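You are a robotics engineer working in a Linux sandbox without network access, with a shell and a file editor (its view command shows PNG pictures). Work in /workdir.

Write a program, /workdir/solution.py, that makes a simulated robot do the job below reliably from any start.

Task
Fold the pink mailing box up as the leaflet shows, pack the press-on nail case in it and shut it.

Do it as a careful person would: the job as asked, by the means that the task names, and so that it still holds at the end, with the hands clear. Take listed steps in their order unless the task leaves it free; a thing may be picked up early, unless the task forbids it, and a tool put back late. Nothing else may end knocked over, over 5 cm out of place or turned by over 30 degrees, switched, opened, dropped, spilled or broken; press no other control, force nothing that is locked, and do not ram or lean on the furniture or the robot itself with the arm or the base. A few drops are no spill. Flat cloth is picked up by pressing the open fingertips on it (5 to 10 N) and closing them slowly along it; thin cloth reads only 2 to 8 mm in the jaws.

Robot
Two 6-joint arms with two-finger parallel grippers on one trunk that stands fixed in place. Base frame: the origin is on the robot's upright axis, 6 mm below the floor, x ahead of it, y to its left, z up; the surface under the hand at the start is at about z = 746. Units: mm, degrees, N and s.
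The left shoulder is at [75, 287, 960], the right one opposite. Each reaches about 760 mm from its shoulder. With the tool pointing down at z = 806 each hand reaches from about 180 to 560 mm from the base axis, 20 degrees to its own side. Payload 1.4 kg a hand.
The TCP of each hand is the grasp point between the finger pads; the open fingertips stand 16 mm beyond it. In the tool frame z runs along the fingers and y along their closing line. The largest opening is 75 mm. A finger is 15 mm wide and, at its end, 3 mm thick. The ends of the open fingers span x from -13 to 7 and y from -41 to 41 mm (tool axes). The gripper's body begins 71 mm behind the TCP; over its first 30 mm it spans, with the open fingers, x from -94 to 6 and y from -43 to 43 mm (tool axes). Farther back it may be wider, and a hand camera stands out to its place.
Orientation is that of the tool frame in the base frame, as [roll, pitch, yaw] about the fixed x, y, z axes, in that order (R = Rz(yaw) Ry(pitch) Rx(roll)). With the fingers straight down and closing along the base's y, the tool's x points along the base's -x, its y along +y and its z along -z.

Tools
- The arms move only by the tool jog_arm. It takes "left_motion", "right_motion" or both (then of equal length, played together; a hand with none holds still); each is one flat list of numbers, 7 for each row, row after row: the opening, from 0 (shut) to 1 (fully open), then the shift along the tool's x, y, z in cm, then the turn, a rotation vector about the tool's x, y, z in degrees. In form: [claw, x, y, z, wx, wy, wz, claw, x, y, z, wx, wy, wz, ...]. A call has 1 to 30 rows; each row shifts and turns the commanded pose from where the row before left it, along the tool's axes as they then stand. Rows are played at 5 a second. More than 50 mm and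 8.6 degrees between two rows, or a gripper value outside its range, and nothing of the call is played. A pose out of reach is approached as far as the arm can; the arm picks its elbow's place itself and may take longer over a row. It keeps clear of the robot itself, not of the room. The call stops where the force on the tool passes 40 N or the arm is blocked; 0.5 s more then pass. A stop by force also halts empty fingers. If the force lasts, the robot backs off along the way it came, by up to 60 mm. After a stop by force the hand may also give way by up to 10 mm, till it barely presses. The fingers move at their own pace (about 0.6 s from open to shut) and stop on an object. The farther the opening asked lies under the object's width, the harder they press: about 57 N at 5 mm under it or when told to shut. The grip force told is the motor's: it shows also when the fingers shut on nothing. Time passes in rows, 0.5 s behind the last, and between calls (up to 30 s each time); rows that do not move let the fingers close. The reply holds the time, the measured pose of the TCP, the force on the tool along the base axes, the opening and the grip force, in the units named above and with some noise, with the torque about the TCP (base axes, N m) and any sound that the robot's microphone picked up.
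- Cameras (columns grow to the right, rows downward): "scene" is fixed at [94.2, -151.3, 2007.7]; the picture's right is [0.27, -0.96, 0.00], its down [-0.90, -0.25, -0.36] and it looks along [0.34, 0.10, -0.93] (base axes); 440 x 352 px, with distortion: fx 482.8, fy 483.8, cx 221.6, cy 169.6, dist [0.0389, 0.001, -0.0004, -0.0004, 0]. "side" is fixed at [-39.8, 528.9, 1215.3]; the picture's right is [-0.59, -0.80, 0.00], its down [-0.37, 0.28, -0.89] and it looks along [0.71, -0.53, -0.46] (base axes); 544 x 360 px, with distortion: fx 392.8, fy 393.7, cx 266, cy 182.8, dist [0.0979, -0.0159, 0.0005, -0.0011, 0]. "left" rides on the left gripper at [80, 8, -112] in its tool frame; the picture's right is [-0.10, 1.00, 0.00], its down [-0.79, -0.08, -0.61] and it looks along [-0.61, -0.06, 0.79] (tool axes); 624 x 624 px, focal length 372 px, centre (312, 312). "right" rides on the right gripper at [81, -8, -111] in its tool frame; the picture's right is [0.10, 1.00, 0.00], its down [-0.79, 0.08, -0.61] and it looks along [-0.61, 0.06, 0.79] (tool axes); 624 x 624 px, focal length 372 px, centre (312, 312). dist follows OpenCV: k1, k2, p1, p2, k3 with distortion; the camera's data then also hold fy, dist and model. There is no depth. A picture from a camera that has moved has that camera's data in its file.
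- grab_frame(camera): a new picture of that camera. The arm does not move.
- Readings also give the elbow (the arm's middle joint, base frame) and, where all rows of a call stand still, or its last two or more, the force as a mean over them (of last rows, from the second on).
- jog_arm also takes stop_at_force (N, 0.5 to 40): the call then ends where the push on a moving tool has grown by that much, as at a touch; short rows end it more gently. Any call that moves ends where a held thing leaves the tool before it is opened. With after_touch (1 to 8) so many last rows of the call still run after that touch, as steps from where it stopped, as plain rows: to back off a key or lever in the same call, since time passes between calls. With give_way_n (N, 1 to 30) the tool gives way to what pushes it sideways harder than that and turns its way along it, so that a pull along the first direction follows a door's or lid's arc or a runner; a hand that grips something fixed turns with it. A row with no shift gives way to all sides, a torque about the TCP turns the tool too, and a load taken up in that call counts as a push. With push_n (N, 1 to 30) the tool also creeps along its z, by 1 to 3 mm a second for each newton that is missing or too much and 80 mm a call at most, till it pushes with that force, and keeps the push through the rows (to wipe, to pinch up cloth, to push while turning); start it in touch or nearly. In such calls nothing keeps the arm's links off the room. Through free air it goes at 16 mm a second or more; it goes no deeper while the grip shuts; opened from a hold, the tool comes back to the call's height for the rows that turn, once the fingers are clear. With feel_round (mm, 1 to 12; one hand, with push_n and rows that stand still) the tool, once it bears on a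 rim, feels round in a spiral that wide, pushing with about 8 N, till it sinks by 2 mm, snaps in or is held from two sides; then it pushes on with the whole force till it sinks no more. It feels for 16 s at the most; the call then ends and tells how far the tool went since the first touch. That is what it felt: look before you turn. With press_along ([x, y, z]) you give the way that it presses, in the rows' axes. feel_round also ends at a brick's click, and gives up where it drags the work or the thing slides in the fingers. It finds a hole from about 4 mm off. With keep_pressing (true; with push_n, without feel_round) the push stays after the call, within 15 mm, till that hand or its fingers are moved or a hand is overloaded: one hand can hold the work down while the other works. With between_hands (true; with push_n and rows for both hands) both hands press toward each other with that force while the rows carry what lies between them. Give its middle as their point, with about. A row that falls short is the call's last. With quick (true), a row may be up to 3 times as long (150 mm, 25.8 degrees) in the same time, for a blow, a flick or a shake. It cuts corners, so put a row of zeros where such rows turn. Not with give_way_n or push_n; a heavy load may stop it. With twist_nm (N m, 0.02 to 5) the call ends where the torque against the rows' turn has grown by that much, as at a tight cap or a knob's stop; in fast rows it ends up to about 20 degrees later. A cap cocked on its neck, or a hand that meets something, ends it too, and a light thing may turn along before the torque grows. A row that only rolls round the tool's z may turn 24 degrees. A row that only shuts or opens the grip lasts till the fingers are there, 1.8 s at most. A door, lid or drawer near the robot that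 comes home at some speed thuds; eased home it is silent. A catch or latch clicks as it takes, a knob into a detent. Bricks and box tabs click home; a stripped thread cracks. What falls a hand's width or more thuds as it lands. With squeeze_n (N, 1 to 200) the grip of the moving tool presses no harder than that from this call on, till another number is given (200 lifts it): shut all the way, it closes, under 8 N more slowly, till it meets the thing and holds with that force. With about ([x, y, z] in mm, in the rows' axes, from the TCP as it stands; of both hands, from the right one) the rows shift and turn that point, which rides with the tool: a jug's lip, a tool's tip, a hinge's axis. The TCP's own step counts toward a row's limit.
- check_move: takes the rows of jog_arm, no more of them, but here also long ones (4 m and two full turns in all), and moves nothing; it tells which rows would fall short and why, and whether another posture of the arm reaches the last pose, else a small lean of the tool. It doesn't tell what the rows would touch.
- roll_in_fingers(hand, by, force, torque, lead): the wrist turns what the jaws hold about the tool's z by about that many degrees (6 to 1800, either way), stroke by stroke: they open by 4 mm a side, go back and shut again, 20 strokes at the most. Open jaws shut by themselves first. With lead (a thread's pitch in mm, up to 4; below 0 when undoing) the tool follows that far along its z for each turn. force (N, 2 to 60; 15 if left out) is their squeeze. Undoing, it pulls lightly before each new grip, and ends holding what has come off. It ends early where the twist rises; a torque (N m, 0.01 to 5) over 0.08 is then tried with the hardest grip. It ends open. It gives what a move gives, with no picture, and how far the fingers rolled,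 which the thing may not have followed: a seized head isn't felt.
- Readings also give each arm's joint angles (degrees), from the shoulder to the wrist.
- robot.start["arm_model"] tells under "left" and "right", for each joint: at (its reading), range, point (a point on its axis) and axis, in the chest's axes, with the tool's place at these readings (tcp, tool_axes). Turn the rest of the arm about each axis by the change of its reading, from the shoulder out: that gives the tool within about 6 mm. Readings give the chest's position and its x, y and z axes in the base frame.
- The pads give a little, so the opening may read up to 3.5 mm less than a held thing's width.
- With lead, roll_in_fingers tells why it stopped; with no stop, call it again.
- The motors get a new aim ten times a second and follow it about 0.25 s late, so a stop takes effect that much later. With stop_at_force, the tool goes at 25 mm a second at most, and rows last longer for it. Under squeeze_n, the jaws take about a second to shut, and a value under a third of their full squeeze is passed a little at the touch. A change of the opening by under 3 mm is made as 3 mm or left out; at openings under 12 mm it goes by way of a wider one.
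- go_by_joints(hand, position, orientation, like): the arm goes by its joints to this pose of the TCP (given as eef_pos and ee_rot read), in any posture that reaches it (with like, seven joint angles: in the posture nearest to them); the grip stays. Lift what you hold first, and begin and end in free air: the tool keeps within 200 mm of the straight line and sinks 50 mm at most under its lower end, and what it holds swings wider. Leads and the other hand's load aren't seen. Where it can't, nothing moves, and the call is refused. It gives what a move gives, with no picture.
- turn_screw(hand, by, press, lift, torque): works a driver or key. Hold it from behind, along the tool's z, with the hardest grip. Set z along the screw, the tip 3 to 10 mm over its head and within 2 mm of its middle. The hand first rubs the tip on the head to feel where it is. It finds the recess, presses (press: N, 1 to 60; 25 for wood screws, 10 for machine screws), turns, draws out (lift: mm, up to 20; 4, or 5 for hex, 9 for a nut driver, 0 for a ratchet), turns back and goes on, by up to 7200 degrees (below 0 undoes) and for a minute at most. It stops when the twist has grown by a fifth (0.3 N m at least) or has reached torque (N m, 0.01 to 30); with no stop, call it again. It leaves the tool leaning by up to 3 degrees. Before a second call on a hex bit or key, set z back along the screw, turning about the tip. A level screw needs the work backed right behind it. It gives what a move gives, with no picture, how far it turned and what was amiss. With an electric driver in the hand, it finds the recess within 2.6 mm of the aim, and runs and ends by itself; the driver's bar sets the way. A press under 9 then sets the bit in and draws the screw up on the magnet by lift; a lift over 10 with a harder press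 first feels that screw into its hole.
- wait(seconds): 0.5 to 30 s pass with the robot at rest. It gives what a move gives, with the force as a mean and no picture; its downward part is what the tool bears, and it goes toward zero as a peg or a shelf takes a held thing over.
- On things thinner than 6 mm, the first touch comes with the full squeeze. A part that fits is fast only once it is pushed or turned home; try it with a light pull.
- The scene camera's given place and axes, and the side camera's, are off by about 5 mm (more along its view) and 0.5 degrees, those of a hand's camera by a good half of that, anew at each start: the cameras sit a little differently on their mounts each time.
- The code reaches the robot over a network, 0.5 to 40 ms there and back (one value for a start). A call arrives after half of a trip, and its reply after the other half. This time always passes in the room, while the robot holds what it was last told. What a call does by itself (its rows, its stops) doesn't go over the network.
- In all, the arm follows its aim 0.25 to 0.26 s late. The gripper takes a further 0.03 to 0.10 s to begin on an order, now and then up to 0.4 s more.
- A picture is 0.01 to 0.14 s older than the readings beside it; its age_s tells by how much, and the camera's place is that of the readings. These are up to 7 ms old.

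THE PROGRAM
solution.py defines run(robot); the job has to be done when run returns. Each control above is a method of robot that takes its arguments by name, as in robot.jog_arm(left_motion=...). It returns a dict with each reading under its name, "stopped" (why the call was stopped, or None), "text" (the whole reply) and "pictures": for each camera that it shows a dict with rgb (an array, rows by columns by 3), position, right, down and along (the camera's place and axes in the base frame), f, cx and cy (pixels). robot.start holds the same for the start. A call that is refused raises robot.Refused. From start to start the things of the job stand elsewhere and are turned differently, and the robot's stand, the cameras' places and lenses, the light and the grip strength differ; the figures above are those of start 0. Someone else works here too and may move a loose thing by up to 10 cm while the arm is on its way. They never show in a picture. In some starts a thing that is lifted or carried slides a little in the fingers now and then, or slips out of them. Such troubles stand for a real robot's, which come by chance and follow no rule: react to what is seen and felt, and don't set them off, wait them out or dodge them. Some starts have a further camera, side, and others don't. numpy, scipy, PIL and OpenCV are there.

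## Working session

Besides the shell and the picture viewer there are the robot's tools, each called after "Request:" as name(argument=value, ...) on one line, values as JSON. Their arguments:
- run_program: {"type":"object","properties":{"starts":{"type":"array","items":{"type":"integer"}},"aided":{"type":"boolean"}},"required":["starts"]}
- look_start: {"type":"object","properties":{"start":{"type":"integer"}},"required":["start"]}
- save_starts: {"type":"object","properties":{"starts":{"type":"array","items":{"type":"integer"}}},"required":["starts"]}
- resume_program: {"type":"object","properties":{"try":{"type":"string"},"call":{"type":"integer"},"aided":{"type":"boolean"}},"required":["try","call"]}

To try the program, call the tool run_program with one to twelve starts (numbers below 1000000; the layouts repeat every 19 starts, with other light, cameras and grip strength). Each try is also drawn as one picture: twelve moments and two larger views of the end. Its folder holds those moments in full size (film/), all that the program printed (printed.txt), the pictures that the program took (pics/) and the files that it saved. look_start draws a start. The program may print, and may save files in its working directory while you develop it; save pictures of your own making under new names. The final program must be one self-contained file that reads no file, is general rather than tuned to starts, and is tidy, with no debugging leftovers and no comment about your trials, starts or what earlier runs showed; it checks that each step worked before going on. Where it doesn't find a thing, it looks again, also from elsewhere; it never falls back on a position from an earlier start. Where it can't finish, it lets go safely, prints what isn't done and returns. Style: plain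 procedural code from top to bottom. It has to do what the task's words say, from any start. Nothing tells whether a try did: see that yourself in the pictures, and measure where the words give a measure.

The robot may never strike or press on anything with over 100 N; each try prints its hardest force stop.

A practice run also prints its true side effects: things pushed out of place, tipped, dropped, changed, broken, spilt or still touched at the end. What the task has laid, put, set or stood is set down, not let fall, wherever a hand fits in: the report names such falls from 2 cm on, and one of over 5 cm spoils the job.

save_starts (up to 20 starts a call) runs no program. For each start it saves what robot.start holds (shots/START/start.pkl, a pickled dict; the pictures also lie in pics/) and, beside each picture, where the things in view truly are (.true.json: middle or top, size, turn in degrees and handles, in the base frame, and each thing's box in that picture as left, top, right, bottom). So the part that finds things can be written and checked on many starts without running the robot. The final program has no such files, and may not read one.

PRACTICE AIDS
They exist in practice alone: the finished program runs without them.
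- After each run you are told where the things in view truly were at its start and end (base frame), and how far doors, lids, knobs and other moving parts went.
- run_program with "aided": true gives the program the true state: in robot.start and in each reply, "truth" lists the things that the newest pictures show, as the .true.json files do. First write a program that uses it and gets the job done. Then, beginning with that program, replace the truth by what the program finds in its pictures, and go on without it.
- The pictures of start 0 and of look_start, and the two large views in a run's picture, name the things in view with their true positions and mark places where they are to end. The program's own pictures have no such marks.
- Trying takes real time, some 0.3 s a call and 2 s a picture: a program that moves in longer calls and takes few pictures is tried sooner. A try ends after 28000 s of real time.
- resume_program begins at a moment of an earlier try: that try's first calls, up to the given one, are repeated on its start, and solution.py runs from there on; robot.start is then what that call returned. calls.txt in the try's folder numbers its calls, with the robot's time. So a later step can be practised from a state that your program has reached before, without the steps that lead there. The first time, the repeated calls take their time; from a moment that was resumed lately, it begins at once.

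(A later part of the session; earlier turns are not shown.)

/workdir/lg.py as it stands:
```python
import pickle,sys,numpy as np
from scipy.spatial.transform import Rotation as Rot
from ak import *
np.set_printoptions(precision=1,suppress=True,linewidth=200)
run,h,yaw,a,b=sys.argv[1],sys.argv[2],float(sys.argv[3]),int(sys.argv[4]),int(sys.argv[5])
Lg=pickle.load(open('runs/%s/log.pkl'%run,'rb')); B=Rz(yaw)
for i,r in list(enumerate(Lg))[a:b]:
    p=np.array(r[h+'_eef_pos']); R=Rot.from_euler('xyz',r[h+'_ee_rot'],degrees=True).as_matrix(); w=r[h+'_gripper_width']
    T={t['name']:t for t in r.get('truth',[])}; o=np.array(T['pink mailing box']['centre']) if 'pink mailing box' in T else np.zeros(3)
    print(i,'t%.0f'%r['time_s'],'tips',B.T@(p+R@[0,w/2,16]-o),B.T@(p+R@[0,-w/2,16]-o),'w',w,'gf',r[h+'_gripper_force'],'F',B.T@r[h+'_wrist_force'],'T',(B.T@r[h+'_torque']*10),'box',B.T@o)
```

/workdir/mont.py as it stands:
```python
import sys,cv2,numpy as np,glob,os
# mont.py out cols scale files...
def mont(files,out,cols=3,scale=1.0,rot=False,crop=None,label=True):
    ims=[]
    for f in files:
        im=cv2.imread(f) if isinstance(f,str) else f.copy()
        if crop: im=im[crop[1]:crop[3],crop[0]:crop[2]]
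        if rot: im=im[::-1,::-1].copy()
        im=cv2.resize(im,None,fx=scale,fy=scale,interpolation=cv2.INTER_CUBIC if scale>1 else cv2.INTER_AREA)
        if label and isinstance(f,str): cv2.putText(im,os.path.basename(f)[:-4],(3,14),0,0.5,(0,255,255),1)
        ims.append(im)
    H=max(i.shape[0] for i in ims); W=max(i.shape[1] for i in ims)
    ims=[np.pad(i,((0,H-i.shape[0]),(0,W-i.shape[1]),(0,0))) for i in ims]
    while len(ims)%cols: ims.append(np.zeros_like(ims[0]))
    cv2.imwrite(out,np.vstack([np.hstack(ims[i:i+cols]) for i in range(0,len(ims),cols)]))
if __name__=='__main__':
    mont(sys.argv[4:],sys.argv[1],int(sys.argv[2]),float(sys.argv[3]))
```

Request:
run_program(starts=[9], aided=true)

```text
start 9: the program ran to its end; ended at 239 s after 162 calls; force stops 0; side effects: none; picture: runs/024_start9/film.png
truly, at the start (base frame, mm): pink mailing box middle [426.0, -8.0, 732.0], turned 30.0 degrees; press-on nail case middle [610.0, -260.0, 741.0], turned 13.0 degrees; pink mailing box inside top [425.0, -6.0, 733.0], turned 30.0 degrees; pink mailing box lid middle [337.0, 145.0, 732.0], turned to 0.0 degrees (shut 90.0, open 0.0); pink mailing box back wall middle [380.0, 71.0, 732.0], turned to -0.0 degrees (shut 90.0, open 0.0); pink mailing box left lid wing middle [251.0, 98.0, 732.0], turned to 0.0 degrees (shut 90.0, open 0.0); pink mailing box left back ear middle [287.0, 16.0, 732.0], turned to 0.0 degrees (shut 90.0, open 0.0); pink mailing box lid flap middle [297.0, 215.0, 732.0], turned to 0.0 degrees (shut 90.0, open 0.0); pink mailing box left side middle [332.0, -62.0, 732.0], turned to 0.0 degrees (shut 90.0, open 0.0); pink mailing box right lid wing middle [421.0, 196.0, 732.0], turned to 0.0 degrees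 (shut 90.0, open 0.0); pink mailing box right back ear middle [474.0, 124.0, 732.0], turned to 0.0 degrees (shut 90.0, open 0.0); pink mailing box right side middle [519.0, 47.0, 732.0], turned to 0.0 degrees (shut 90.0, open 0.0); pink mailing box front wall middle [471.0, -86.0, 732.0], turned to -0.0 degrees (shut 90.0, open 0.0); pink mailing box left front ear middle [379.0, -142.0, 732.0], turned to -0.0 degrees (shut 90.0, open 0.0); pink mailing box wall top middle [484.0, -108.0, 732.0], turned to -0.0 degrees (shut 90.0, open 0.0); pink mailing box right front ear middle [566.0, -34.0, 732.0], turned to -0.0 degrees (shut 90.0, open 0.0)
truly, at the end (base frame, mm): pink mailing box middle [415.0, 49.0, 732.0], turned 15.0 degrees; press-on nail case middle [610.0, -260.0, 741.0], turned 13.0 degrees; pink mailing box inside top [415.0, 51.0, 733.0], turned 15.0 degrees; pink mailing box lid flap middle [348.0, 297.0, 732.0], turned to 0.0 degrees (shut 90.0, open 0.0); pink mailing box lid middle [370.0, 219.0, 732.0], turned to 0.1 degrees (shut 90.0, open 0.0); pink mailing box left lid wing middle [274.0, 196.0, 732.0], turned to 0.0 degrees (shut 90.0, open 0.0); pink mailing box left back ear middle [322.0, 95.0, 763.0], turned to 81.9 degrees (shut 90.0, open 0.0); pink mailing box right lid wing middle [463.0, 247.0, 732.0], turned to 0.1 degrees (shut 90.0, open 0.0); pink mailing box back wall middle [392.0, 137.0, 732.0], turned to -0.0 degrees (shut 90.0, open 0.0); pink mailing box right back ear middle [496.0, 164.0, 733.0], turned to 0.3 degrees (shut 90.0, open 0.0); pink mailing box left front ear middle [360.0, -37.0, 765.0], turned to 83.9 degrees (shut 90.0, open 0.0); pink mailing box left side middle [320.0, 23.0, 750.0], turned to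 56.0 degrees (shut 90.0, open 0.0); pink mailing box inner wall middle [452.0, -86.0, 732.0], turned to 0.0 degrees (shut 90.0, open 0.0); pink mailing box wall top middle [446.0, -63.0, 732.0], turned to 0.1 degrees (shut 90.0, open 0.0); pink mailing box front wall middle [439.0, -39.0, 732.0], turned to 0.0 degrees (shut 90.0, open 0.0); pink mailing box right side middle [520.0, 77.0, 733.0], turned to 4.2 degrees (shut 90.0, open 0.0)
truly, parts that move: pink mailing box lid turns from 90 (shut) to 0 (open) degrees: 0 at the start, 0 to 0.2 on the way, 0.1 at the end; pink mailing box back wall turns from 90 (shut) to 0 (open) degrees: -0 at the start, -0.1 to -0 on the way, -0 at the end; pink mailing box left lid wing turns from 90 (shut) to 0 (open) degrees: 0 at the start, 0 to 0 on the way, 0 at the end; pink mailing box left back ear turns from 90 (shut) to 0 (open) degrees: 0 at the start, 0 to 154.8 on the way, 81.9 at the end; pink mailing box lid flap turns from 90 (shut) to 0 (open) degrees: 0 at the start, 0 to 0 on the way, 0 at the end; pink mailing box left side turns from 90 (shut) to 0 (open) degrees: 0 at the start, 0 to 127.5 on the way, 56 at the end; pink mailing box right lid wing turns from 90 (shut) to 0 (open) degrees: 0 at the start, 0 to 0.1 on the way, 0.1 at the end; pink mailing box right back ear turns from 90 (shut) to 0 (open) degrees: 0 at the start, 0 to 0.3 on the way, 0.3 at the end
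  pick 6 of 28 score 10
  sideL l fan20 est 1 true 0 
  sideL l fan20 est 14 true 14  -4:0/41 15:16/38 42:43/38
  sideL l fan20 est 24 true 23  0:14/40 15:27/40 42:55/39
  sideL l fan20 est 32 true 31  0:24/39 15:39/38 42:67/36
  sideL l fan20 est 64 true 64  0:34/45 15:62/34 42:128/2
  drag left 0 1.0
dragged w 2.5 #45 [415  45 730] 18 t0 sideL=64
  pick 9 of 28 score 10
  sideR l fan-20 est 1 true 0 
  sideR l fan-20 est 1 true 0  -4:-0/39 15:0/17
  sideR l fan-20 est 2 true 0  -4:-0/39 15:0/12
  sideR l fan-20 est 2 true 0  -4:-0/45 15:0/28
  sideR l fan-20 est 2 true 0  -4:0/39 15:0/20
  sideR l fan-20 est 2 true 1  -4:0/41 15:16/40 42:0/0
  sideR l fan-20 est 3 true 1  -4:0/42 15:0/11
  sideR l fan-20 est 3 true 1  -4:0/39 15:0/32 42:0/0
MARK sides call 102
  pick 2 of 8 score 15
   hold r at [ -6.  -95.6   3.2] err [-1.1  0.1  1. ] F [ 4.1 -0.2 17.2] w 74.8
  pick 0 of 10 score 13
bearL 0 11 18 49 108 136 155 155 est 91 #118 [418  50 730] 16 t0 sideL=55 bearL=83 sideR=4
  pick 0 of 10 score 14
bearR 0 0 0 0 0 0 0 0 est 4 #130 [418  50 730] 16 t0 sideL=55 bearL=82 sideR=4
MARK bears call 132
  pick 0 of 8 score 15
   hold l at [ -2.1 103.    1.2] err [0.5 2.2 0.3] F [ 3.5 -1.7 16.4] w 74.3
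  pick 0 of 10 score 13
fearL 0 8 13 32 90 138 158 158 est 85 #148 [417  48 730] 15 t0 sideL=56 fearL=86 bearL=82 sideR=4
  pick 7 of 10 score 10
fearR 1 1 1 1 1 1 1 1 est 1 #160 [417  48 730] 16 t0 sideL=56 fearL=86 bearL=82 sideR=4
MARK ears call 162
end #162 [415  49 730] 15 t0 sideL=56 fearL=84 bearL=82 sideR=4
```

```bash
cd /workdir; python lg.py 024_start9 left 18 36 62 | cut -c1-150; python -c "
from mont import mont; import cv2,glob
f=sorted(glob.glob('runs/024_start9/look*.jpg')); print([x[-8:-4] for x in f])
mont([cv2.resize(cv2.imread(x),(416,416)) for x in f[8:11]],'tmp/a.png',3)"
```

```text
36 t63 tips [-95.6   5.1  84.6] [-129.2    7.3   70.4] w 36.5 gf 0.0 F [-0.   0.9 -0.7] T [-0.3  0.3 -0.3] box [408.6 -85.4 732. ]
37 t64 tips [-95.7   5.   84.6] [-129.2    7.2   70.4] w 36.5 gf 0.1 F [ 0.7  0.2 -0.5] T [-0.  -0.1 -0.3] box [408.6 -85.4 732. ]
38 t68 tips [145.  -16.1  52.4] [ 90.1 -12.5  58.9] w 55.4 gf 0.0 F [1.6 0.4 0.7] T [0.6 0.1 0.1] box [408.6 -85.4 732. ]
39 t69 tips [142.7  -1.7  11.3] [87.5  1.7 15.9] w 55.4 gf 0.1 F [ 1.1 -0.4 -1.5] T [-0.1  0.3 -0.1] box [408.6 -85.4 732. ]
40 t71 tips [141.4  -3.1  -3. ] [89.8  0.7  1.4] w 51.9 gf 0.0 F [-3.   1.2 21.7] T [ 0.1 -5.   0.8] box [408.6 -85.4 732. ]
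41 t72 tips [131.7  -3.2  -2.1] [92.6 -0.2  0.7] w 39.3 gf 10.9 F [ 1.3 -1.2 20.9] T [1.  3.9 0.5] box [410.8 -85.1 732. ]
42 t75 tips [105.2  -2.2   1.7] [88.8 -1.3 -1.8] w 16.8 gf 0.1 F [-1.2  1.7 20.4] T [-0.6  1.   0.2] box [412.1 -84.5 732. ]
43 t76 tips [147.3  -4.4  15.1] [93.4 -1.6  1.2] w 55.7 gf 0.2 F [-2.2  2.   5.4] T [0.2 1.3 0.1] box [412.1 -84.5 732. ]
44 t77 tips [143.9  -4.8  18.6] [88.2 -1.2 22.4] w 55.9 gf 0.0 F [-4.1  2.7  1. ] T [ 0.1 -0.1  0.1] box [411.1 -84.2 732. ]
45 t79 tips [141.1  -3.   -3.3] [89.2  1.1  0.9] w 52.2 gf 0.1 F [-4.9  1.2 25.4] T [ 0.8 -6.4  0.8] box [411.1 -84.2 732. ]
46 t81 tips [131.8  -2.   -2.7] [92.8  1.1  0.1] w 39.2 gf 6.2 F [ 0.6  0.6 19.2] T [ 0.1  2.5 -0.1] box [413.  -84.8 732. ]
47 t83 tips [102.4  -0.5   0.7] [90.5  0.3 -1.8] w 12.2 gf 0.0 F [-0.3 -0.4 21.9] T [ 0.1  1.5 -0.2] box [414.3 -84.1 732. ]
48 t85 tips [147.9  -3.3  15.7] [94.5 -0.2  1.4] w 55.4 gf 0.1 F [-1.8  1.4  3.9] T [0.1 0.2 0.2] box [414.3 -84.1 732. ]
49 t86 tips [142.7  -4.8  17.5] [87.2 -1.  21.3] w 55.7 gf 0.0 F [-1.5  1.5  0.8] T [ 0.4 -0.2  0.4] box [412.4 -83.5 732. ]
50 t88 tips [139.1  -3.8  -3.3] [87.4  0.7  1.3] w 52.1 gf 0.0 F [-4.   2.3 24.1] T [ 0.4 -5.7  0.5] box [412.4 -83.5 732. ]
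51 t89 tips [132.1  -2.6  -2.6] [87.2  1.3  0.6] w 45.2 gf 4.3 F [-0.8  0.1 20.6] T [0.6 0.1 0.4] box [414.3 -84.1 732. ]
52 t91 tips [110.5  -1.2   3.7] [83.1  0.8 -2.2] w 28.1 gf 0.1 F [-0.2  0.5 19.3] T [-0.1  1.  -0.2] box [415.5 -83.5 732. ]
53 t93 tips [142.1  -4.1  16.2] [88.  -0.8  1.9] w 56.1 gf 0.1 F [-3.2  2.8  4.4] T [0.1 0.3 0.3] box [415.5 -83.5 732. ]
54 t94 tips [141.7  -6.2  16.4] [86.  -2.  20.5] w 56.1 gf 0.0 F [-3.3  2.2  0.3] T [ 0.5 -0.4  0.5] box [415.5 -83.5 732. ]
55 t96 tips [138.9  -5.   -3.4] [88.3 -0.7  1.2] w 51.0 gf 0.1 F [-6.   2.6 23.9] T [ 0.  -5.7  0.5] box [415.5 -83.5 732. ]
56 t97 tips [131.4  -4.3  -2.5] [92.4 -1.   0.3] w 39.3 gf 7.3 F [ 1.7 -0.8 19.4] T [ 0.7  4.  -0.1] box [416.5 -83.8 732. ]
57 t100 tips [108.7  -0.4   1.7] [88.9  0.9 -2.5] w 20.3 gf 0.1 F [-0.5 -0.2 20.6] T [-0.2  1.3 -0.3] box [417.4 -84.1 732. ]
58 t101 tips [147.7  -5.1  15.6] [93.6 -1.7  1.4] w 56.1 gf 0.0 F [-1.7  1.5  5.2] T [0.2 0.5 0.3] box [417.4 -84.1 732. ]
59 t102 tips [144.2  -6.1  15.7] [88.2 -2.  19.7] w 56.3 gf 0.1 F [-4.1  2.5  1. ] T [-0.1 -0.2  0.2] box [416.5 -83.8 732. ]
60 t104 tips [140.8  -4.4  -2.9] [88.6  0.1  1.8] w 52.6 gf 0.0 F [-3.5  0.6 25.1] T [ 0.5 -6.3  0.8] box [416.5 -83.8 732. ]
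61 t106 tips [131.4  -4.5  -2.6] [90.7 -0.9  0.4] w 41.0 gf 9.4 F [ 0.7 -0.5 19.4] T [1.  2.8 0.8] box [419.6 -83.8 732. ]
['005l', '007l', '014l', '021l', '028l', '035l', '039l', '045l', '048l', '050l', '056l', '062l', '068l', '074l', '081l', '087l', '094l', '104r', '108l', '118l', '120l', '130l', '134l', '138r', '148r', '150r', '160r']
```

View /workdir/tmp/a.png

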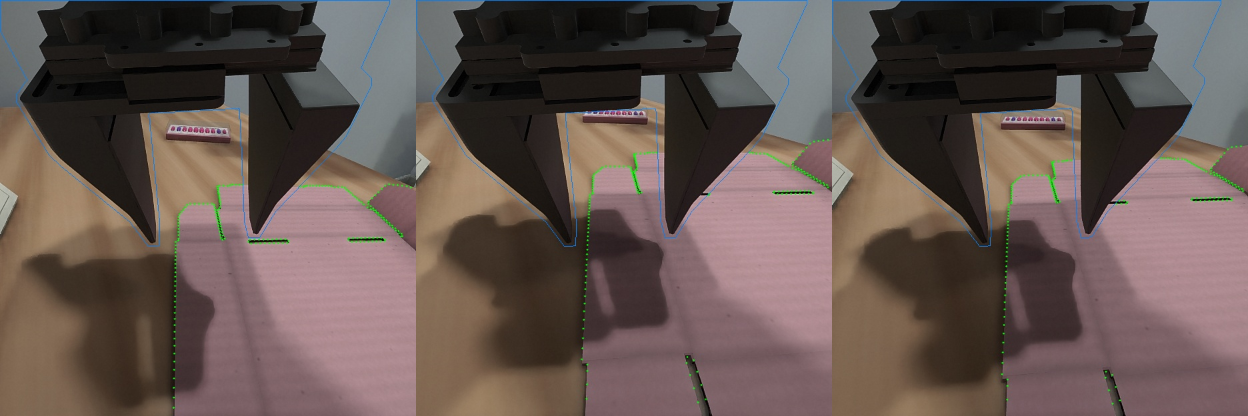

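```bash
cd /workdir; ls; wc -l *.py; cat lib.py
```

```text
__pycache__
ak.py
bodyfit.py
caps.pkl
col.py
colfit.py
colfit2.py
ex.py
exp_ears.py
fing.py
fr.py
fr2.py
geo.py
kin.py
lg.py
lib.py
mont.py
pics
plan.py
rect.py
runs
scan.py
shots
solution.py
start0
steps.py
t1.py
t2.py
t3.py
t4.py
tmp
top.py
trk.py
   25 ak.py
   36 bodyfit.py
    6 col.py
   27 colfit.py
   26 colfit2.py
  153 ex.py
   12 exp_ears.py
   16 fing.py
   12 fr.py
   10 fr2.py
   20 geo.py
   42 kin.py
   10 lg.py
  141 lib.py
   17 mont.py
   45 plan.py
   27 rect.py
   23 scan.py
   11 solution.py
   63 steps.py
   24 t1.py
   20 t2.py
   13 t3.py
   13 t4.py
   14 top.py
  158 trk.py
  964 total
import numpy as np, pickle, cv2
from scipy.spatial.transform import Rotation as Rot
from ak import *
import trk
np.set_printoptions(precision=1,suppress=True,linewidth=200)
class G: pass
S=G()
L,Rr=H=('left','right')
KP=np.array([80,80,80,10,10,10.]); LAG=np.array([.27,.85,.7,.55,.38,.42]); JN=[0,1,3,4,5,6]
DOWN=np.diag([-1.,1,-1]); TIP=np.array([0,0,16.]); V=lambda *a:np.array(a,float)
sin=lambda a:np.sin(np.radians(a)); cos=lambda a:np.cos(np.radians(a))
def other(h): return H[h==L]
def pose(h): return V(*S.r[h+'_eef_pos']),Rot.from_euler('xyz',S.r[h+'_ee_rot'],degrees=True).as_matrix()
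def joints(h): return V(*S.r[h+'_joint angles'])[JN]
def width(h): return S.r[h+'_gripper_width']
def got(r):
    S.r=r; S.n+=1; note(r); S.log.append({k:v for k,v in r.items() if k!='pictures'})
    for k in r:
        if 'sound' in k or 'hear' in k or 'micro' in k: print('  SOUND',S.n,k,r[k])
def sync(h):
    S.cmd[h]=pose(h)
    try: got(S.robot.go_by_joints(hand=h,position=S.r[h+'_eef_pos'],orientation=S.r[h+'_ee_rot'],like=S.r[h+'_joint angles']))
    except S.robot.Refused as e: S.n+=1; print('  sync refused',str(e)[:80])
    S.q[h]=ik(h,*S.cmd[h])[0]; S.dir[h]=np.zeros(6); S.F[h]=np.zeros(3)
def line(a,b,pt,mm,deg,n=None):
    w=Rot.from_matrix(a[1].T@b[1]).as_rotvec(); pa=a[0]+a[1]@pt; pb=b[0]+b[1]@pt
    n=n or max(1,int(np.ceil(max(np.linalg.norm(pb-pa)/mm,np.degrees(np.linalg.norm(w))/deg))))
    out=[]
    for i in range(1,n+1):
        R=a[1]@Rot.from_rotvec(w*i/n).as_matrix(); out.append((pa+(pb-pa)*i/n-R@pt,R))
    return out
def play(Q=None,**kw):
    "play the queued rows"
    Q={h:x for h,x in S.rows.items() if x}; S.rows={h:[] for h in H}
    if not Q: return True
    n=max(len(x) for x in Q.values())
    Q={h:[(*chain(h,q)[:2],g) for q,g in (x+[x[-1]]*n)[:n]] for h,x in Q.items()}
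    last=dict(S.cmd); P={h:[] for h in Q}; Z=np.zeros(3)
    for i in range(n):
        m=max(len(line(last[h],Q[h][i][:2],Z,48,8.3)) for h in Q)
        for h in Q:
            P[h]+=[(p,R,Q[h][i][2]) for p,R in line(last[h],Q[h][i][:2],Z,0,0,m)]; last[h]=Q[h][i][:2]
    for i in range(0,len(P[h]),30):
        args={}
        for h in P:
            out=[]
            for p,R,g in P[h][i:i+30]:
                p0,R0=S.cmd[h]
                out+=[min(1,g/75),*(R0.T@(p-p0)/10),*np.degrees(Rot.from_matrix(R0.T@R).as_rotvec())]; S.cmd[h]=(p,R)
            args[h+'_motion']=[float(x) for x in out]
        got(S.robot.jog_arm(**args,**kw))
        short=[k for k in S.r if 'out of reach' in k]
        if short or S.r['stopped']:
            print('  !',S.n,(S.r['stopped'] or '')[:90],[S.r[k] for k in short])
            for h in P: sync(h)
            return False
    return True
def row(h,q,F=(0,0,0),pt=TIP):
    P,R,pts,axs=chain(h,q)
    S.dir[h]=np.clip(S.dir[h]+(q-S.q[h])/.15,-1,1); S.q[h]=q; S.F[h]=V(*F)
    S.rows[h].append((q+LAG*S.dir[h]+np.degrees(np.cross(axs,(P+R@pt-pts)/1000)@S.F[h]/KP),S.w[h]))
def want(h): return chain(h,S.q[h])[:2]
def path(h,p=None,R=None,w=None,F=(0,0,0),pt=TIP,mm=30,deg=7,n=None,hold=0):
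    "queue a straight move; p, R and F are in the box's frame"
    o,B=S.B[h]; a=want(h); R=a[1] if R is None else B@R
    p=a[0]+a[1]@pt if p is None else o+B@p
    if w is not None: S.w[h]=w
    P=line(a,(p-R@pt,R),pt,mm,deg,n); F0=S.F[h]; F=B@V(*F)
    for i,(p,R) in enumerate(P+[P[-1]]*hold):
        q,m=ik(h,p,R)
        if m<0: print('  unreachable',h,p,q,m)
        row(h,np.clip(q,LO,HI),F0+(F-F0)*min(1,(i+1)/len(P)),pt)
def go(h,*a,squeeze=None,**k):
    path(h,*a,**k); return play(**({'squeeze_n':squeeze} if squeeze else {}))
def swing(h,q):
    q0=S.q[h]; n=int(np.abs(q-q0).max()/6)+1
    for i in range(1,n+1): row(h,q0+(q-q0)*i/n)
def at(h,pt=TIP):
    p,R=pose(h); o,B=S.B[h]; return B.T@(p+R@pt-o)
def rise(h,z=130):
    o,B=S.B[h]; p,R=want(h); p=p+R@TIP; q=S.q[h]
    for i in range(int(np.ceil((o[2]+z-p[2])/25))):
        p=p+[0,0,25]; q,m=ik(h,p-R@TIP,R)
        if m<2: q=S.q[h]-[0,4,0,0,0,0]; p,R=chain(h,q)[:2]; p=p+R@TIP
        row(h,q)
def travel(h,p,R,w,pt=TIP,z=130):
    "over the top to a pose in the box's frame"
    o,B=S.B[h]; rise(h,z); S.w[h]=w; P=o+B@p-B@R@pt; down=[]
    for up in np.linspace(0,max(0,z-p[2]),int(max(0,z-p[2])/25)+2):
        q,m=ik(h,P+[0,0,up],B@R)
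        down.append(q if m>2 or not down else down[-1]-[0,4,0,0,0,0])
    swing(h,down[-1])
    for q in down[-2::-1]: row(h,q)
    return play()
def park(h):
    rise(h); swing(h,V(0,0,95,80,90,0)); return play()
def margin(h,P,box=None):
    o,B=box or S.B[h]; return min(ik(h,o+B@(p-R@TIP),B@R)[1] for p,R in P)
def lean(out,a,fan=0,flip=1): return Rz(out)@Ry(-a)@Rx(fan)@Rz(90*flip)@DOWN
def heading(R): return np.degrees(np.arctan2(R[1,0],R[0,0]))
def pic(c):
    r=S.robot.grab_frame(camera=c); S.n+=1; note(r); return {k:np.array(v) if isinstance(v,list) else v for k,v in r['pictures'][c].items()}
def hands(): return [(*pose(h),width(h)) for h in H]
def look(h,free=(),moved=False,guess=None,sa=8):
    c=pic(h); p,R=pose(h)
    if width(h)>40 and len(S.cam[h])<5:
        x,q,e=trk.finger_shift(c,p,R,width(h))
        if q>.6 and e<1.5: S.cam[h].append(x)
    if S.cam[h]: c['position']=c['position']+R@np.median(S.cam[h],0)
    m=trk.handmask(c,hands()); o,B=S.B[h]
    fs=[trk.fit(c,o,B,A,m,free,sa=sa) for A in ([{**S.A,free[0]:g} for g in guess] if guess else [S.A])]; fs=[f for f in fs if f]
    if not fs: print('look failed'); return
    f=max(fs,key=lambda f:f['good'].sum()-.3*(~f['good']).sum())
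    o1,B1,S.A=f['pose']; S.B[h]=(o1,B1)
    if moved:
        Q=Rz(heading(B1)-heading(B)); o2,B2=S.B[other(h)]; S.B[other(h)]=(o2+(o1-o)*[1,1,0],Q@B2)
    cv2.imwrite('look%03d%s.jpg'%(S.n,h[0]),trk.draw(c,o1,B1,S.A,m)[::-1,::-1])
    if not getattr(S,'quiet',0): print('  look',h[0],S.n,'x',f['x'],'n',f['n'],'frac %.2f'%f['frac'],'tip',at(h),*['%s %.0f'%(k,S.A[k]) for k in free])
    return f

# practice only
def note(r):
    for t in r.get('truth',[]): S.T[t['name'].replace('pink mailing box ','')]=t
def angles(): return {n:S.T[t]['now'] if t in S.T else 0 for n,t in trk.TRUE.items()}
def truebox():
    b=S.T['pink mailing box']; o=V(*b['centre'])-[0,0,1.5]; p=V(*S.T['back wall']['pivot'])-S.T['front wall']['pivot']
    return o,Rz(np.degrees(np.arctan2(p[1],p[0]))-90)
def st(*tag):
    o,R=truebox(); print(*tag,'#%d'%S.n,o.round().astype(int),'%.0f'%heading(R),'t%d'%S.T['pink mailing box']['tilt'],' '.join('%s=%.0f'%(n,a) for n,a in angles().items() if abs(a)>2.5))
def show(h,tag='',pt=TIP):
    p,R=pose(h); c,C=want(h); B=S.B[h][1]
    print('  ',tag,h[0],'at',at(h,pt),'err',B.T@(p+R@pt-c-C@pt),'F',B.T@S.r.get(h+'_mean force',S.r[h+'_wrist_force']),'w',width(h))
def mark(name):
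    pickle.dump({k:v for k,v in S.__dict__.items() if k not in('robot','r','log')},open(name+'.pkl','wb')); print('MARK',name,'call',S.n)
def save(): pickle.dump(S.log,open('log.pkl','wb'))
def begin(robot,state=None):
    S.robot=robot; S.r=robot.start; S.log=[]; S.n=0; S.T={}; note(S.r)
    if state: S.__dict__.update(pickle.load(open('/workdir/runs/'+state+'.pkl','rb'))); note(S.r); return
    S.s='';S.cam={h:[] for h in H};S.cmd={};S.q={};S.dir={};S.F={};S.w={h:75 for h in H};S.rows={h:[] for h in H}; S.A={n:0. for n in trk.TRUE}
    for h in H: sync(h)
    S.B={h:truebox() for h in H}
```

```bash
cd /workdir; cat steps.py; cat plan.py; cat solution.py
```

```text
from plan import *
def rest(a): return max(0,.57*a-4)
def fold(name,goal,top=0,hands=H):
    h,fan,flip=pick(ways_fold(name,hands))
    if len(hands)>1: park(other(h))
    p,out,wd=CREASE[name]; u=V(cos(out),sin(out),0); C=V(*p,3)
    R=lambda a:lean(out,a,fan,flip); side=-np.sign(R(0)[:,1]@u); x=6*np.sign(-R(0)[2,0]) if fan else 0
    pt=lambda w:V(x,side*w/2,16)
    def rock(a,w,cmd,sq=None,hold=0,f=22):
        go(h,at(h,pt(width(h))),R(a),cmd,(0,0,-f),pt(w),deg=4,hold=hold,squeeze=sq); S.s+=' %.0f:%.0f/%.0f'%(a,angles()[name],width(h)); return width(h)
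    def pin(d,a,w):
        path(h,C-d*u+UP,R(a),w,pt=pt(w),mm=6,hold=1); go(h,C-d*u-3*UP,F=(0,0,-22),pt=pt(w),n=3)
    travel(h,C+55*UP,R(-4),wd+12,pt(wd+12)); look(h,moved=True); guess=[S.A[name]]
    for i in range(8):
        wide=guess[-1]>35; d=min(wd+10,69-wd*cos(guess[-1])) if wide else 2; w=75 if wide else wd+12
        go(h,C-d*u+16*UP,R(-3),w,pt=pt(w),mm=15); look(h,(name,),True,guess); a=S.A[name]
        print('  %s %s fan%d est %.0f true %.0f'%(name,h[0],fan,a,angles()[name]),S.s); S.s=''
        if a>=goal: break
        if a<35:
            w=wd*cos(a); pin(2,-4.5 if a<8 else 0,w+9)
            for l in (-4.5,-3,-1.5,0,1.5) if a<8 else (0,):
                if rock(l,w,0,7,3)<w+3: break
            w=width(h)
            if rock(15,w,0,14)>w-12: rock(42,w-3,0)
            go(h,at(h,pt(width(h))),None,wd+13,(0,0,-3),pt(wd+13),n=3,hold=2); guess=[a,rest(a+45)]
        else:
            d=min(wd+10 if top>140 else 36,69-wd*cos(a)); pin(d,-1,75); w=d+wd*cos(a)
            for l in (-1,8,16,24,35): w=rock(l,w-4,d*cos(l)-3,8,3 if l<0 else 1)
            r=min(wd-6,d*sin(35)+2)
            for th in [t for t in (135,150,163) if t<top-5]+[top]:
                E=V(d+r*cos(th)+1.5*sin(th),r*sin(th)-1.5*cos(th)-1.5); w=np.linalg.norm(E)
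                rock(min(35,np.degrees(np.arctan2(E[1],E[0]))),w,w-2,11,2)
            go(h,at(h,pt(width(h))),R(30),75,(0,0,-4),pt(75),n=6,hold=1); guess=[a,(a+rest(top))/2,rest(top)]
    path(h,at(h)+50*UP); play()
    return S.A[name]>=goal
def drag(name,x,y,yaw):
    p,out,wd=CREASE[name]; u=V(cos(out),sin(out),0)
    for i in range(4):
        a=S.A[name]; P=V(*p,1.5)+20*(u*cos(a)+UP*sin(a)); Z=u*cos(a)+UP*sin(a)
        o,B=S.B[L]; turn=(yaw-heading(B)+180)%360-180; shift=V(x-o[0],y-o[1],0)
        if abs(turn)<4 and np.linalg.norm(shift)<14: return True
        T=np.linspace(0,1,int(max(abs(turn)/4,np.linalg.norm(shift)/12))+2)
        ways=[((h,lean(out,a-90,fan,flip)),abs(fan)/6,[(P,lean(out,a-90,fan,flip))]) for h in H for fan in (0,10,-10,20,-20,30,-30) for flip in (1,-1)]
        sc=np.minimum.accumulate(rate(ways,o+T[:,None]*shift,np.array([Rz(turn*t)@B for t in T])),1)
        k=((sc>2).sum(1)+sc[:,-1].clip(0)/20).argmax(); h,R=ways[k][0]; T=T[sc[k]>2]; print('  drag',h,k,T[-1])
        park(other(h)); travel(h,P+60*Z,R,36); look(h,(name,),True); go(h,P,mm=15); go(h,w=0,hold=4,squeeze=25); w=width(h)
        o,B=S.B[h]
        for t in T[1:]: S.B[h]=o+t*shift,Rz(turn*t)@B; path(h,P+3*UP,R,n=1)
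        go(h,P,R,hold=2); o,B=S.B[other(h)]; S.B[other(h)]=o+t*shift,Rz(turn*t)@B
        go(h,w=36,hold=3); go(h,P+60*Z); look(h,(name,),True); st('dragged w %.1f'%w)
def hold(h,p,yaws,f):
    h,R=pick(ways_stick(h,[p],yaws)); p=V(*p)
    travel(h,p+50*UP,R,75); look(h)
    path(h,p,mm=12); go(h,p-3*UP,F=(0,0,-f),n=3); go(h,at(h),F=(0,0,-f),n=1); show(h,'hold')
def ear(name):
    sx=1 if name[-1]=='R' else -1; sy=-1 if name[0]=='f' else 1; h,R=pick(ways_ear(name))
    def P(a,off=8):
        Q,t=trk.frames({**S.A,name:a})[name]; return (Q@V(sx*108,sy*99,-off)+t)*[1,1,0]+24*UP
    travel(h,P(0,28)+45*UP,R,0); look(h); path(h,P(0,28),mm=15); s=''
    for a in range(0,151,25):
        n=P(a,7)-P(a); go(h,P(a),F=1.5*n*(a>0),n=3); s+=' %.0f'%angles()[name]
    go(h,hold=1,F=1.5*n); s+=' %.0f'%angles()[name]
    path(h,P(120),n=2); go(h,P(120)+50*UP); look(h,(name,),False,[0,40,60,80]); st(name+s+' est %.0f'%S.A[name])
from lib import *
UP=V(0,0,1)
CREASE={'sideL':((-86.5,0),180,43),'sideR':((86.5,0),0,43),'inner':((0,-119),-90,41),'wingL':((-82,190),180,34),'wingR':((82,190),0,34),'flap':((0,240),90,35)}
def stick(yaw,tilt=21): return Rz(yaw)@Ry(tilt)@Rz(180)@DOWN
def ways_fold(name,hands=H):
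    p,out,wd=CREASE[name]
    return [((h,fan,flip),abs(fan)/6,[(V(*p,3),lean(out,a,fan,flip)) for a in (-4,20,42)]) for h in hands for fan in (0,10,-10,20,-20,30,-30) for flip in (1,-1)]
def ways_stick(h,pts,yaws,tilts=(21,30)):
    return [((h,stick(y,t)),i*.3+abs(t-21)/5,[(V(*p),stick(y,t)) for p in pts]) for i,y in enumerate(yaws) for t in tilts]
def ways_ear(name):
    sx=1 if name[-1]=='R' else -1; sy=-1 if name[0]=='f' else 1
    return ways_stick(L if sy>0 else Rr,[(sx*125,sy*99,25),(sx*60,sy*70,30),(sx*70,sy*38,25)],[sy*y for y in (90,60,120,150,180)])
def ways_front():
    K=[((-182,2),-45),((-130,55),-35),((-72,80),-30),((-35,52),-30),((-50,12),0)]
    return [((Rr,fan,flip),abs(fan)/6,[(V(0,*p),lean(-90,a,fan,flip)) for p,a in K]) for fan in (0,10,-10,20,-20) for flip in (1,-1)]
def rate(ways,o,B):
    "score of each way at each box pose"
    out=[]
    for way,cost,keys in ways:
        P=np.array([p-R@TIP for p,R in keys]); Rs=np.array([R for p,R in keys])
        m=ik(way[0],o[...,None,:]+P@np.swapaxes(B,-1,-2),B[...,None,:,:]@Rs)[1].min(-1)
        out.append(np.minimum(m,12)+m/20-cost)
    return np.array(out)
def pick(ways,h=None):
    sc=rate(ways,*S.B[h or ways[0][0][0]]); i=sc.argmax(); print('  pick',i,'of',len(ways),'score %.0f'%sc[i]); return ways[i][0]
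def grid():
    G=np.stack(np.meshgrid(np.arange(340,561,20),np.arange(-140,201,20),np.arange(0,71,10),indexing='ij'),-1).reshape(-1,3)
    return G,np.c_[G[:,:2],np.full(len(G),740.)],np.array([Rz(a) for a in G[:,2]])
if __name__=='__main__':
    G,o,B=grid()
    J={'sideL':ways_fold('sideL'),'sideR':ways_fold('sideR'),**{n:ways_ear(n) for n in ('bearL','bearR','fearL','fearR')},'inner':ways_fold('inner',(Rr,)),'front':ways_front(),
       'holdF':ways_stick(Rr,[(0,-130,3)],(-90,)),'holdB':ways_stick(L,[(0,110,3)],(90,))}
    sc=np.array([rate(w,o,B).max(0) for w in J.values()]); m=sc.min(0); print(list(J))
    for yaw in range(0,71,10):
        k=np.where(G[:,2]==yaw)[0]; i=k[m[k].argmax()]; print(G[i],sc[:,i].round(),(m[k]>6).sum())
    J={n:ways_fold(n) for n in ('wingL','wingR','flap')}
    K=[((255,2),-45),((190,110),-35),((69,165),-20),((-30,100),-10),((-40,47),0)]
    J['lid']=[((L,fan,flip),abs(fan)/6,[(V(0,*p),lean(90,a,fan,flip)) for p,a in K]) for fan in (0,10,-10,20,-20) for flip in (1,-1)]
    J['holdT']=[((Rr,fan,flip),abs(fan)/6,[(V(0,0,25),lean(-90,-50,fan,flip))]) for fan in (0,10,-10,20,-20) for flip in (1,-1)]
    J['case']=[((Rr,fan,flip),abs(fan)/6,[(V(0,0,8),lean(-90,0,fan,flip))]) for fan in (0,10,-10,20,-20,30,-30) for flip in (1,-1)]
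    sc=np.array([rate(w,o,B).max(0) for w in J.values()]); print(list(J))
    for sub in (slice(0,3),slice(3,6),slice(0,6)):
      m=sc[sub].min(0); print()
      for yaw in range(0,71,10):
        k=np.where(G[:,2]==yaw)[0]; i=k[m[k].argmax()]; print(G[i],sc[:,i].round(),(m[k]>6).sum())
import sys; sys.path.insert(0,'/workdir')
from steps import *
def run(robot):
    begin(robot); S.quiet=1
    fold('sideL',64,136); drag('sideL',420,50,15); fold('sideR',64,136)
    park(L); park(Rr); mark('sides')
    hold(Rr,(0,-95,3),(-90,-120,-150,180),18)
    ear('bearL'); ear('bearR'); park(L); park(Rr); mark('bears')
    hold(L,(0,95,3),(90,120,150,180),18)
    ear('fearL'); ear('fearR'); park(Rr); park(L); mark('ears')
    st('end'); save()
```

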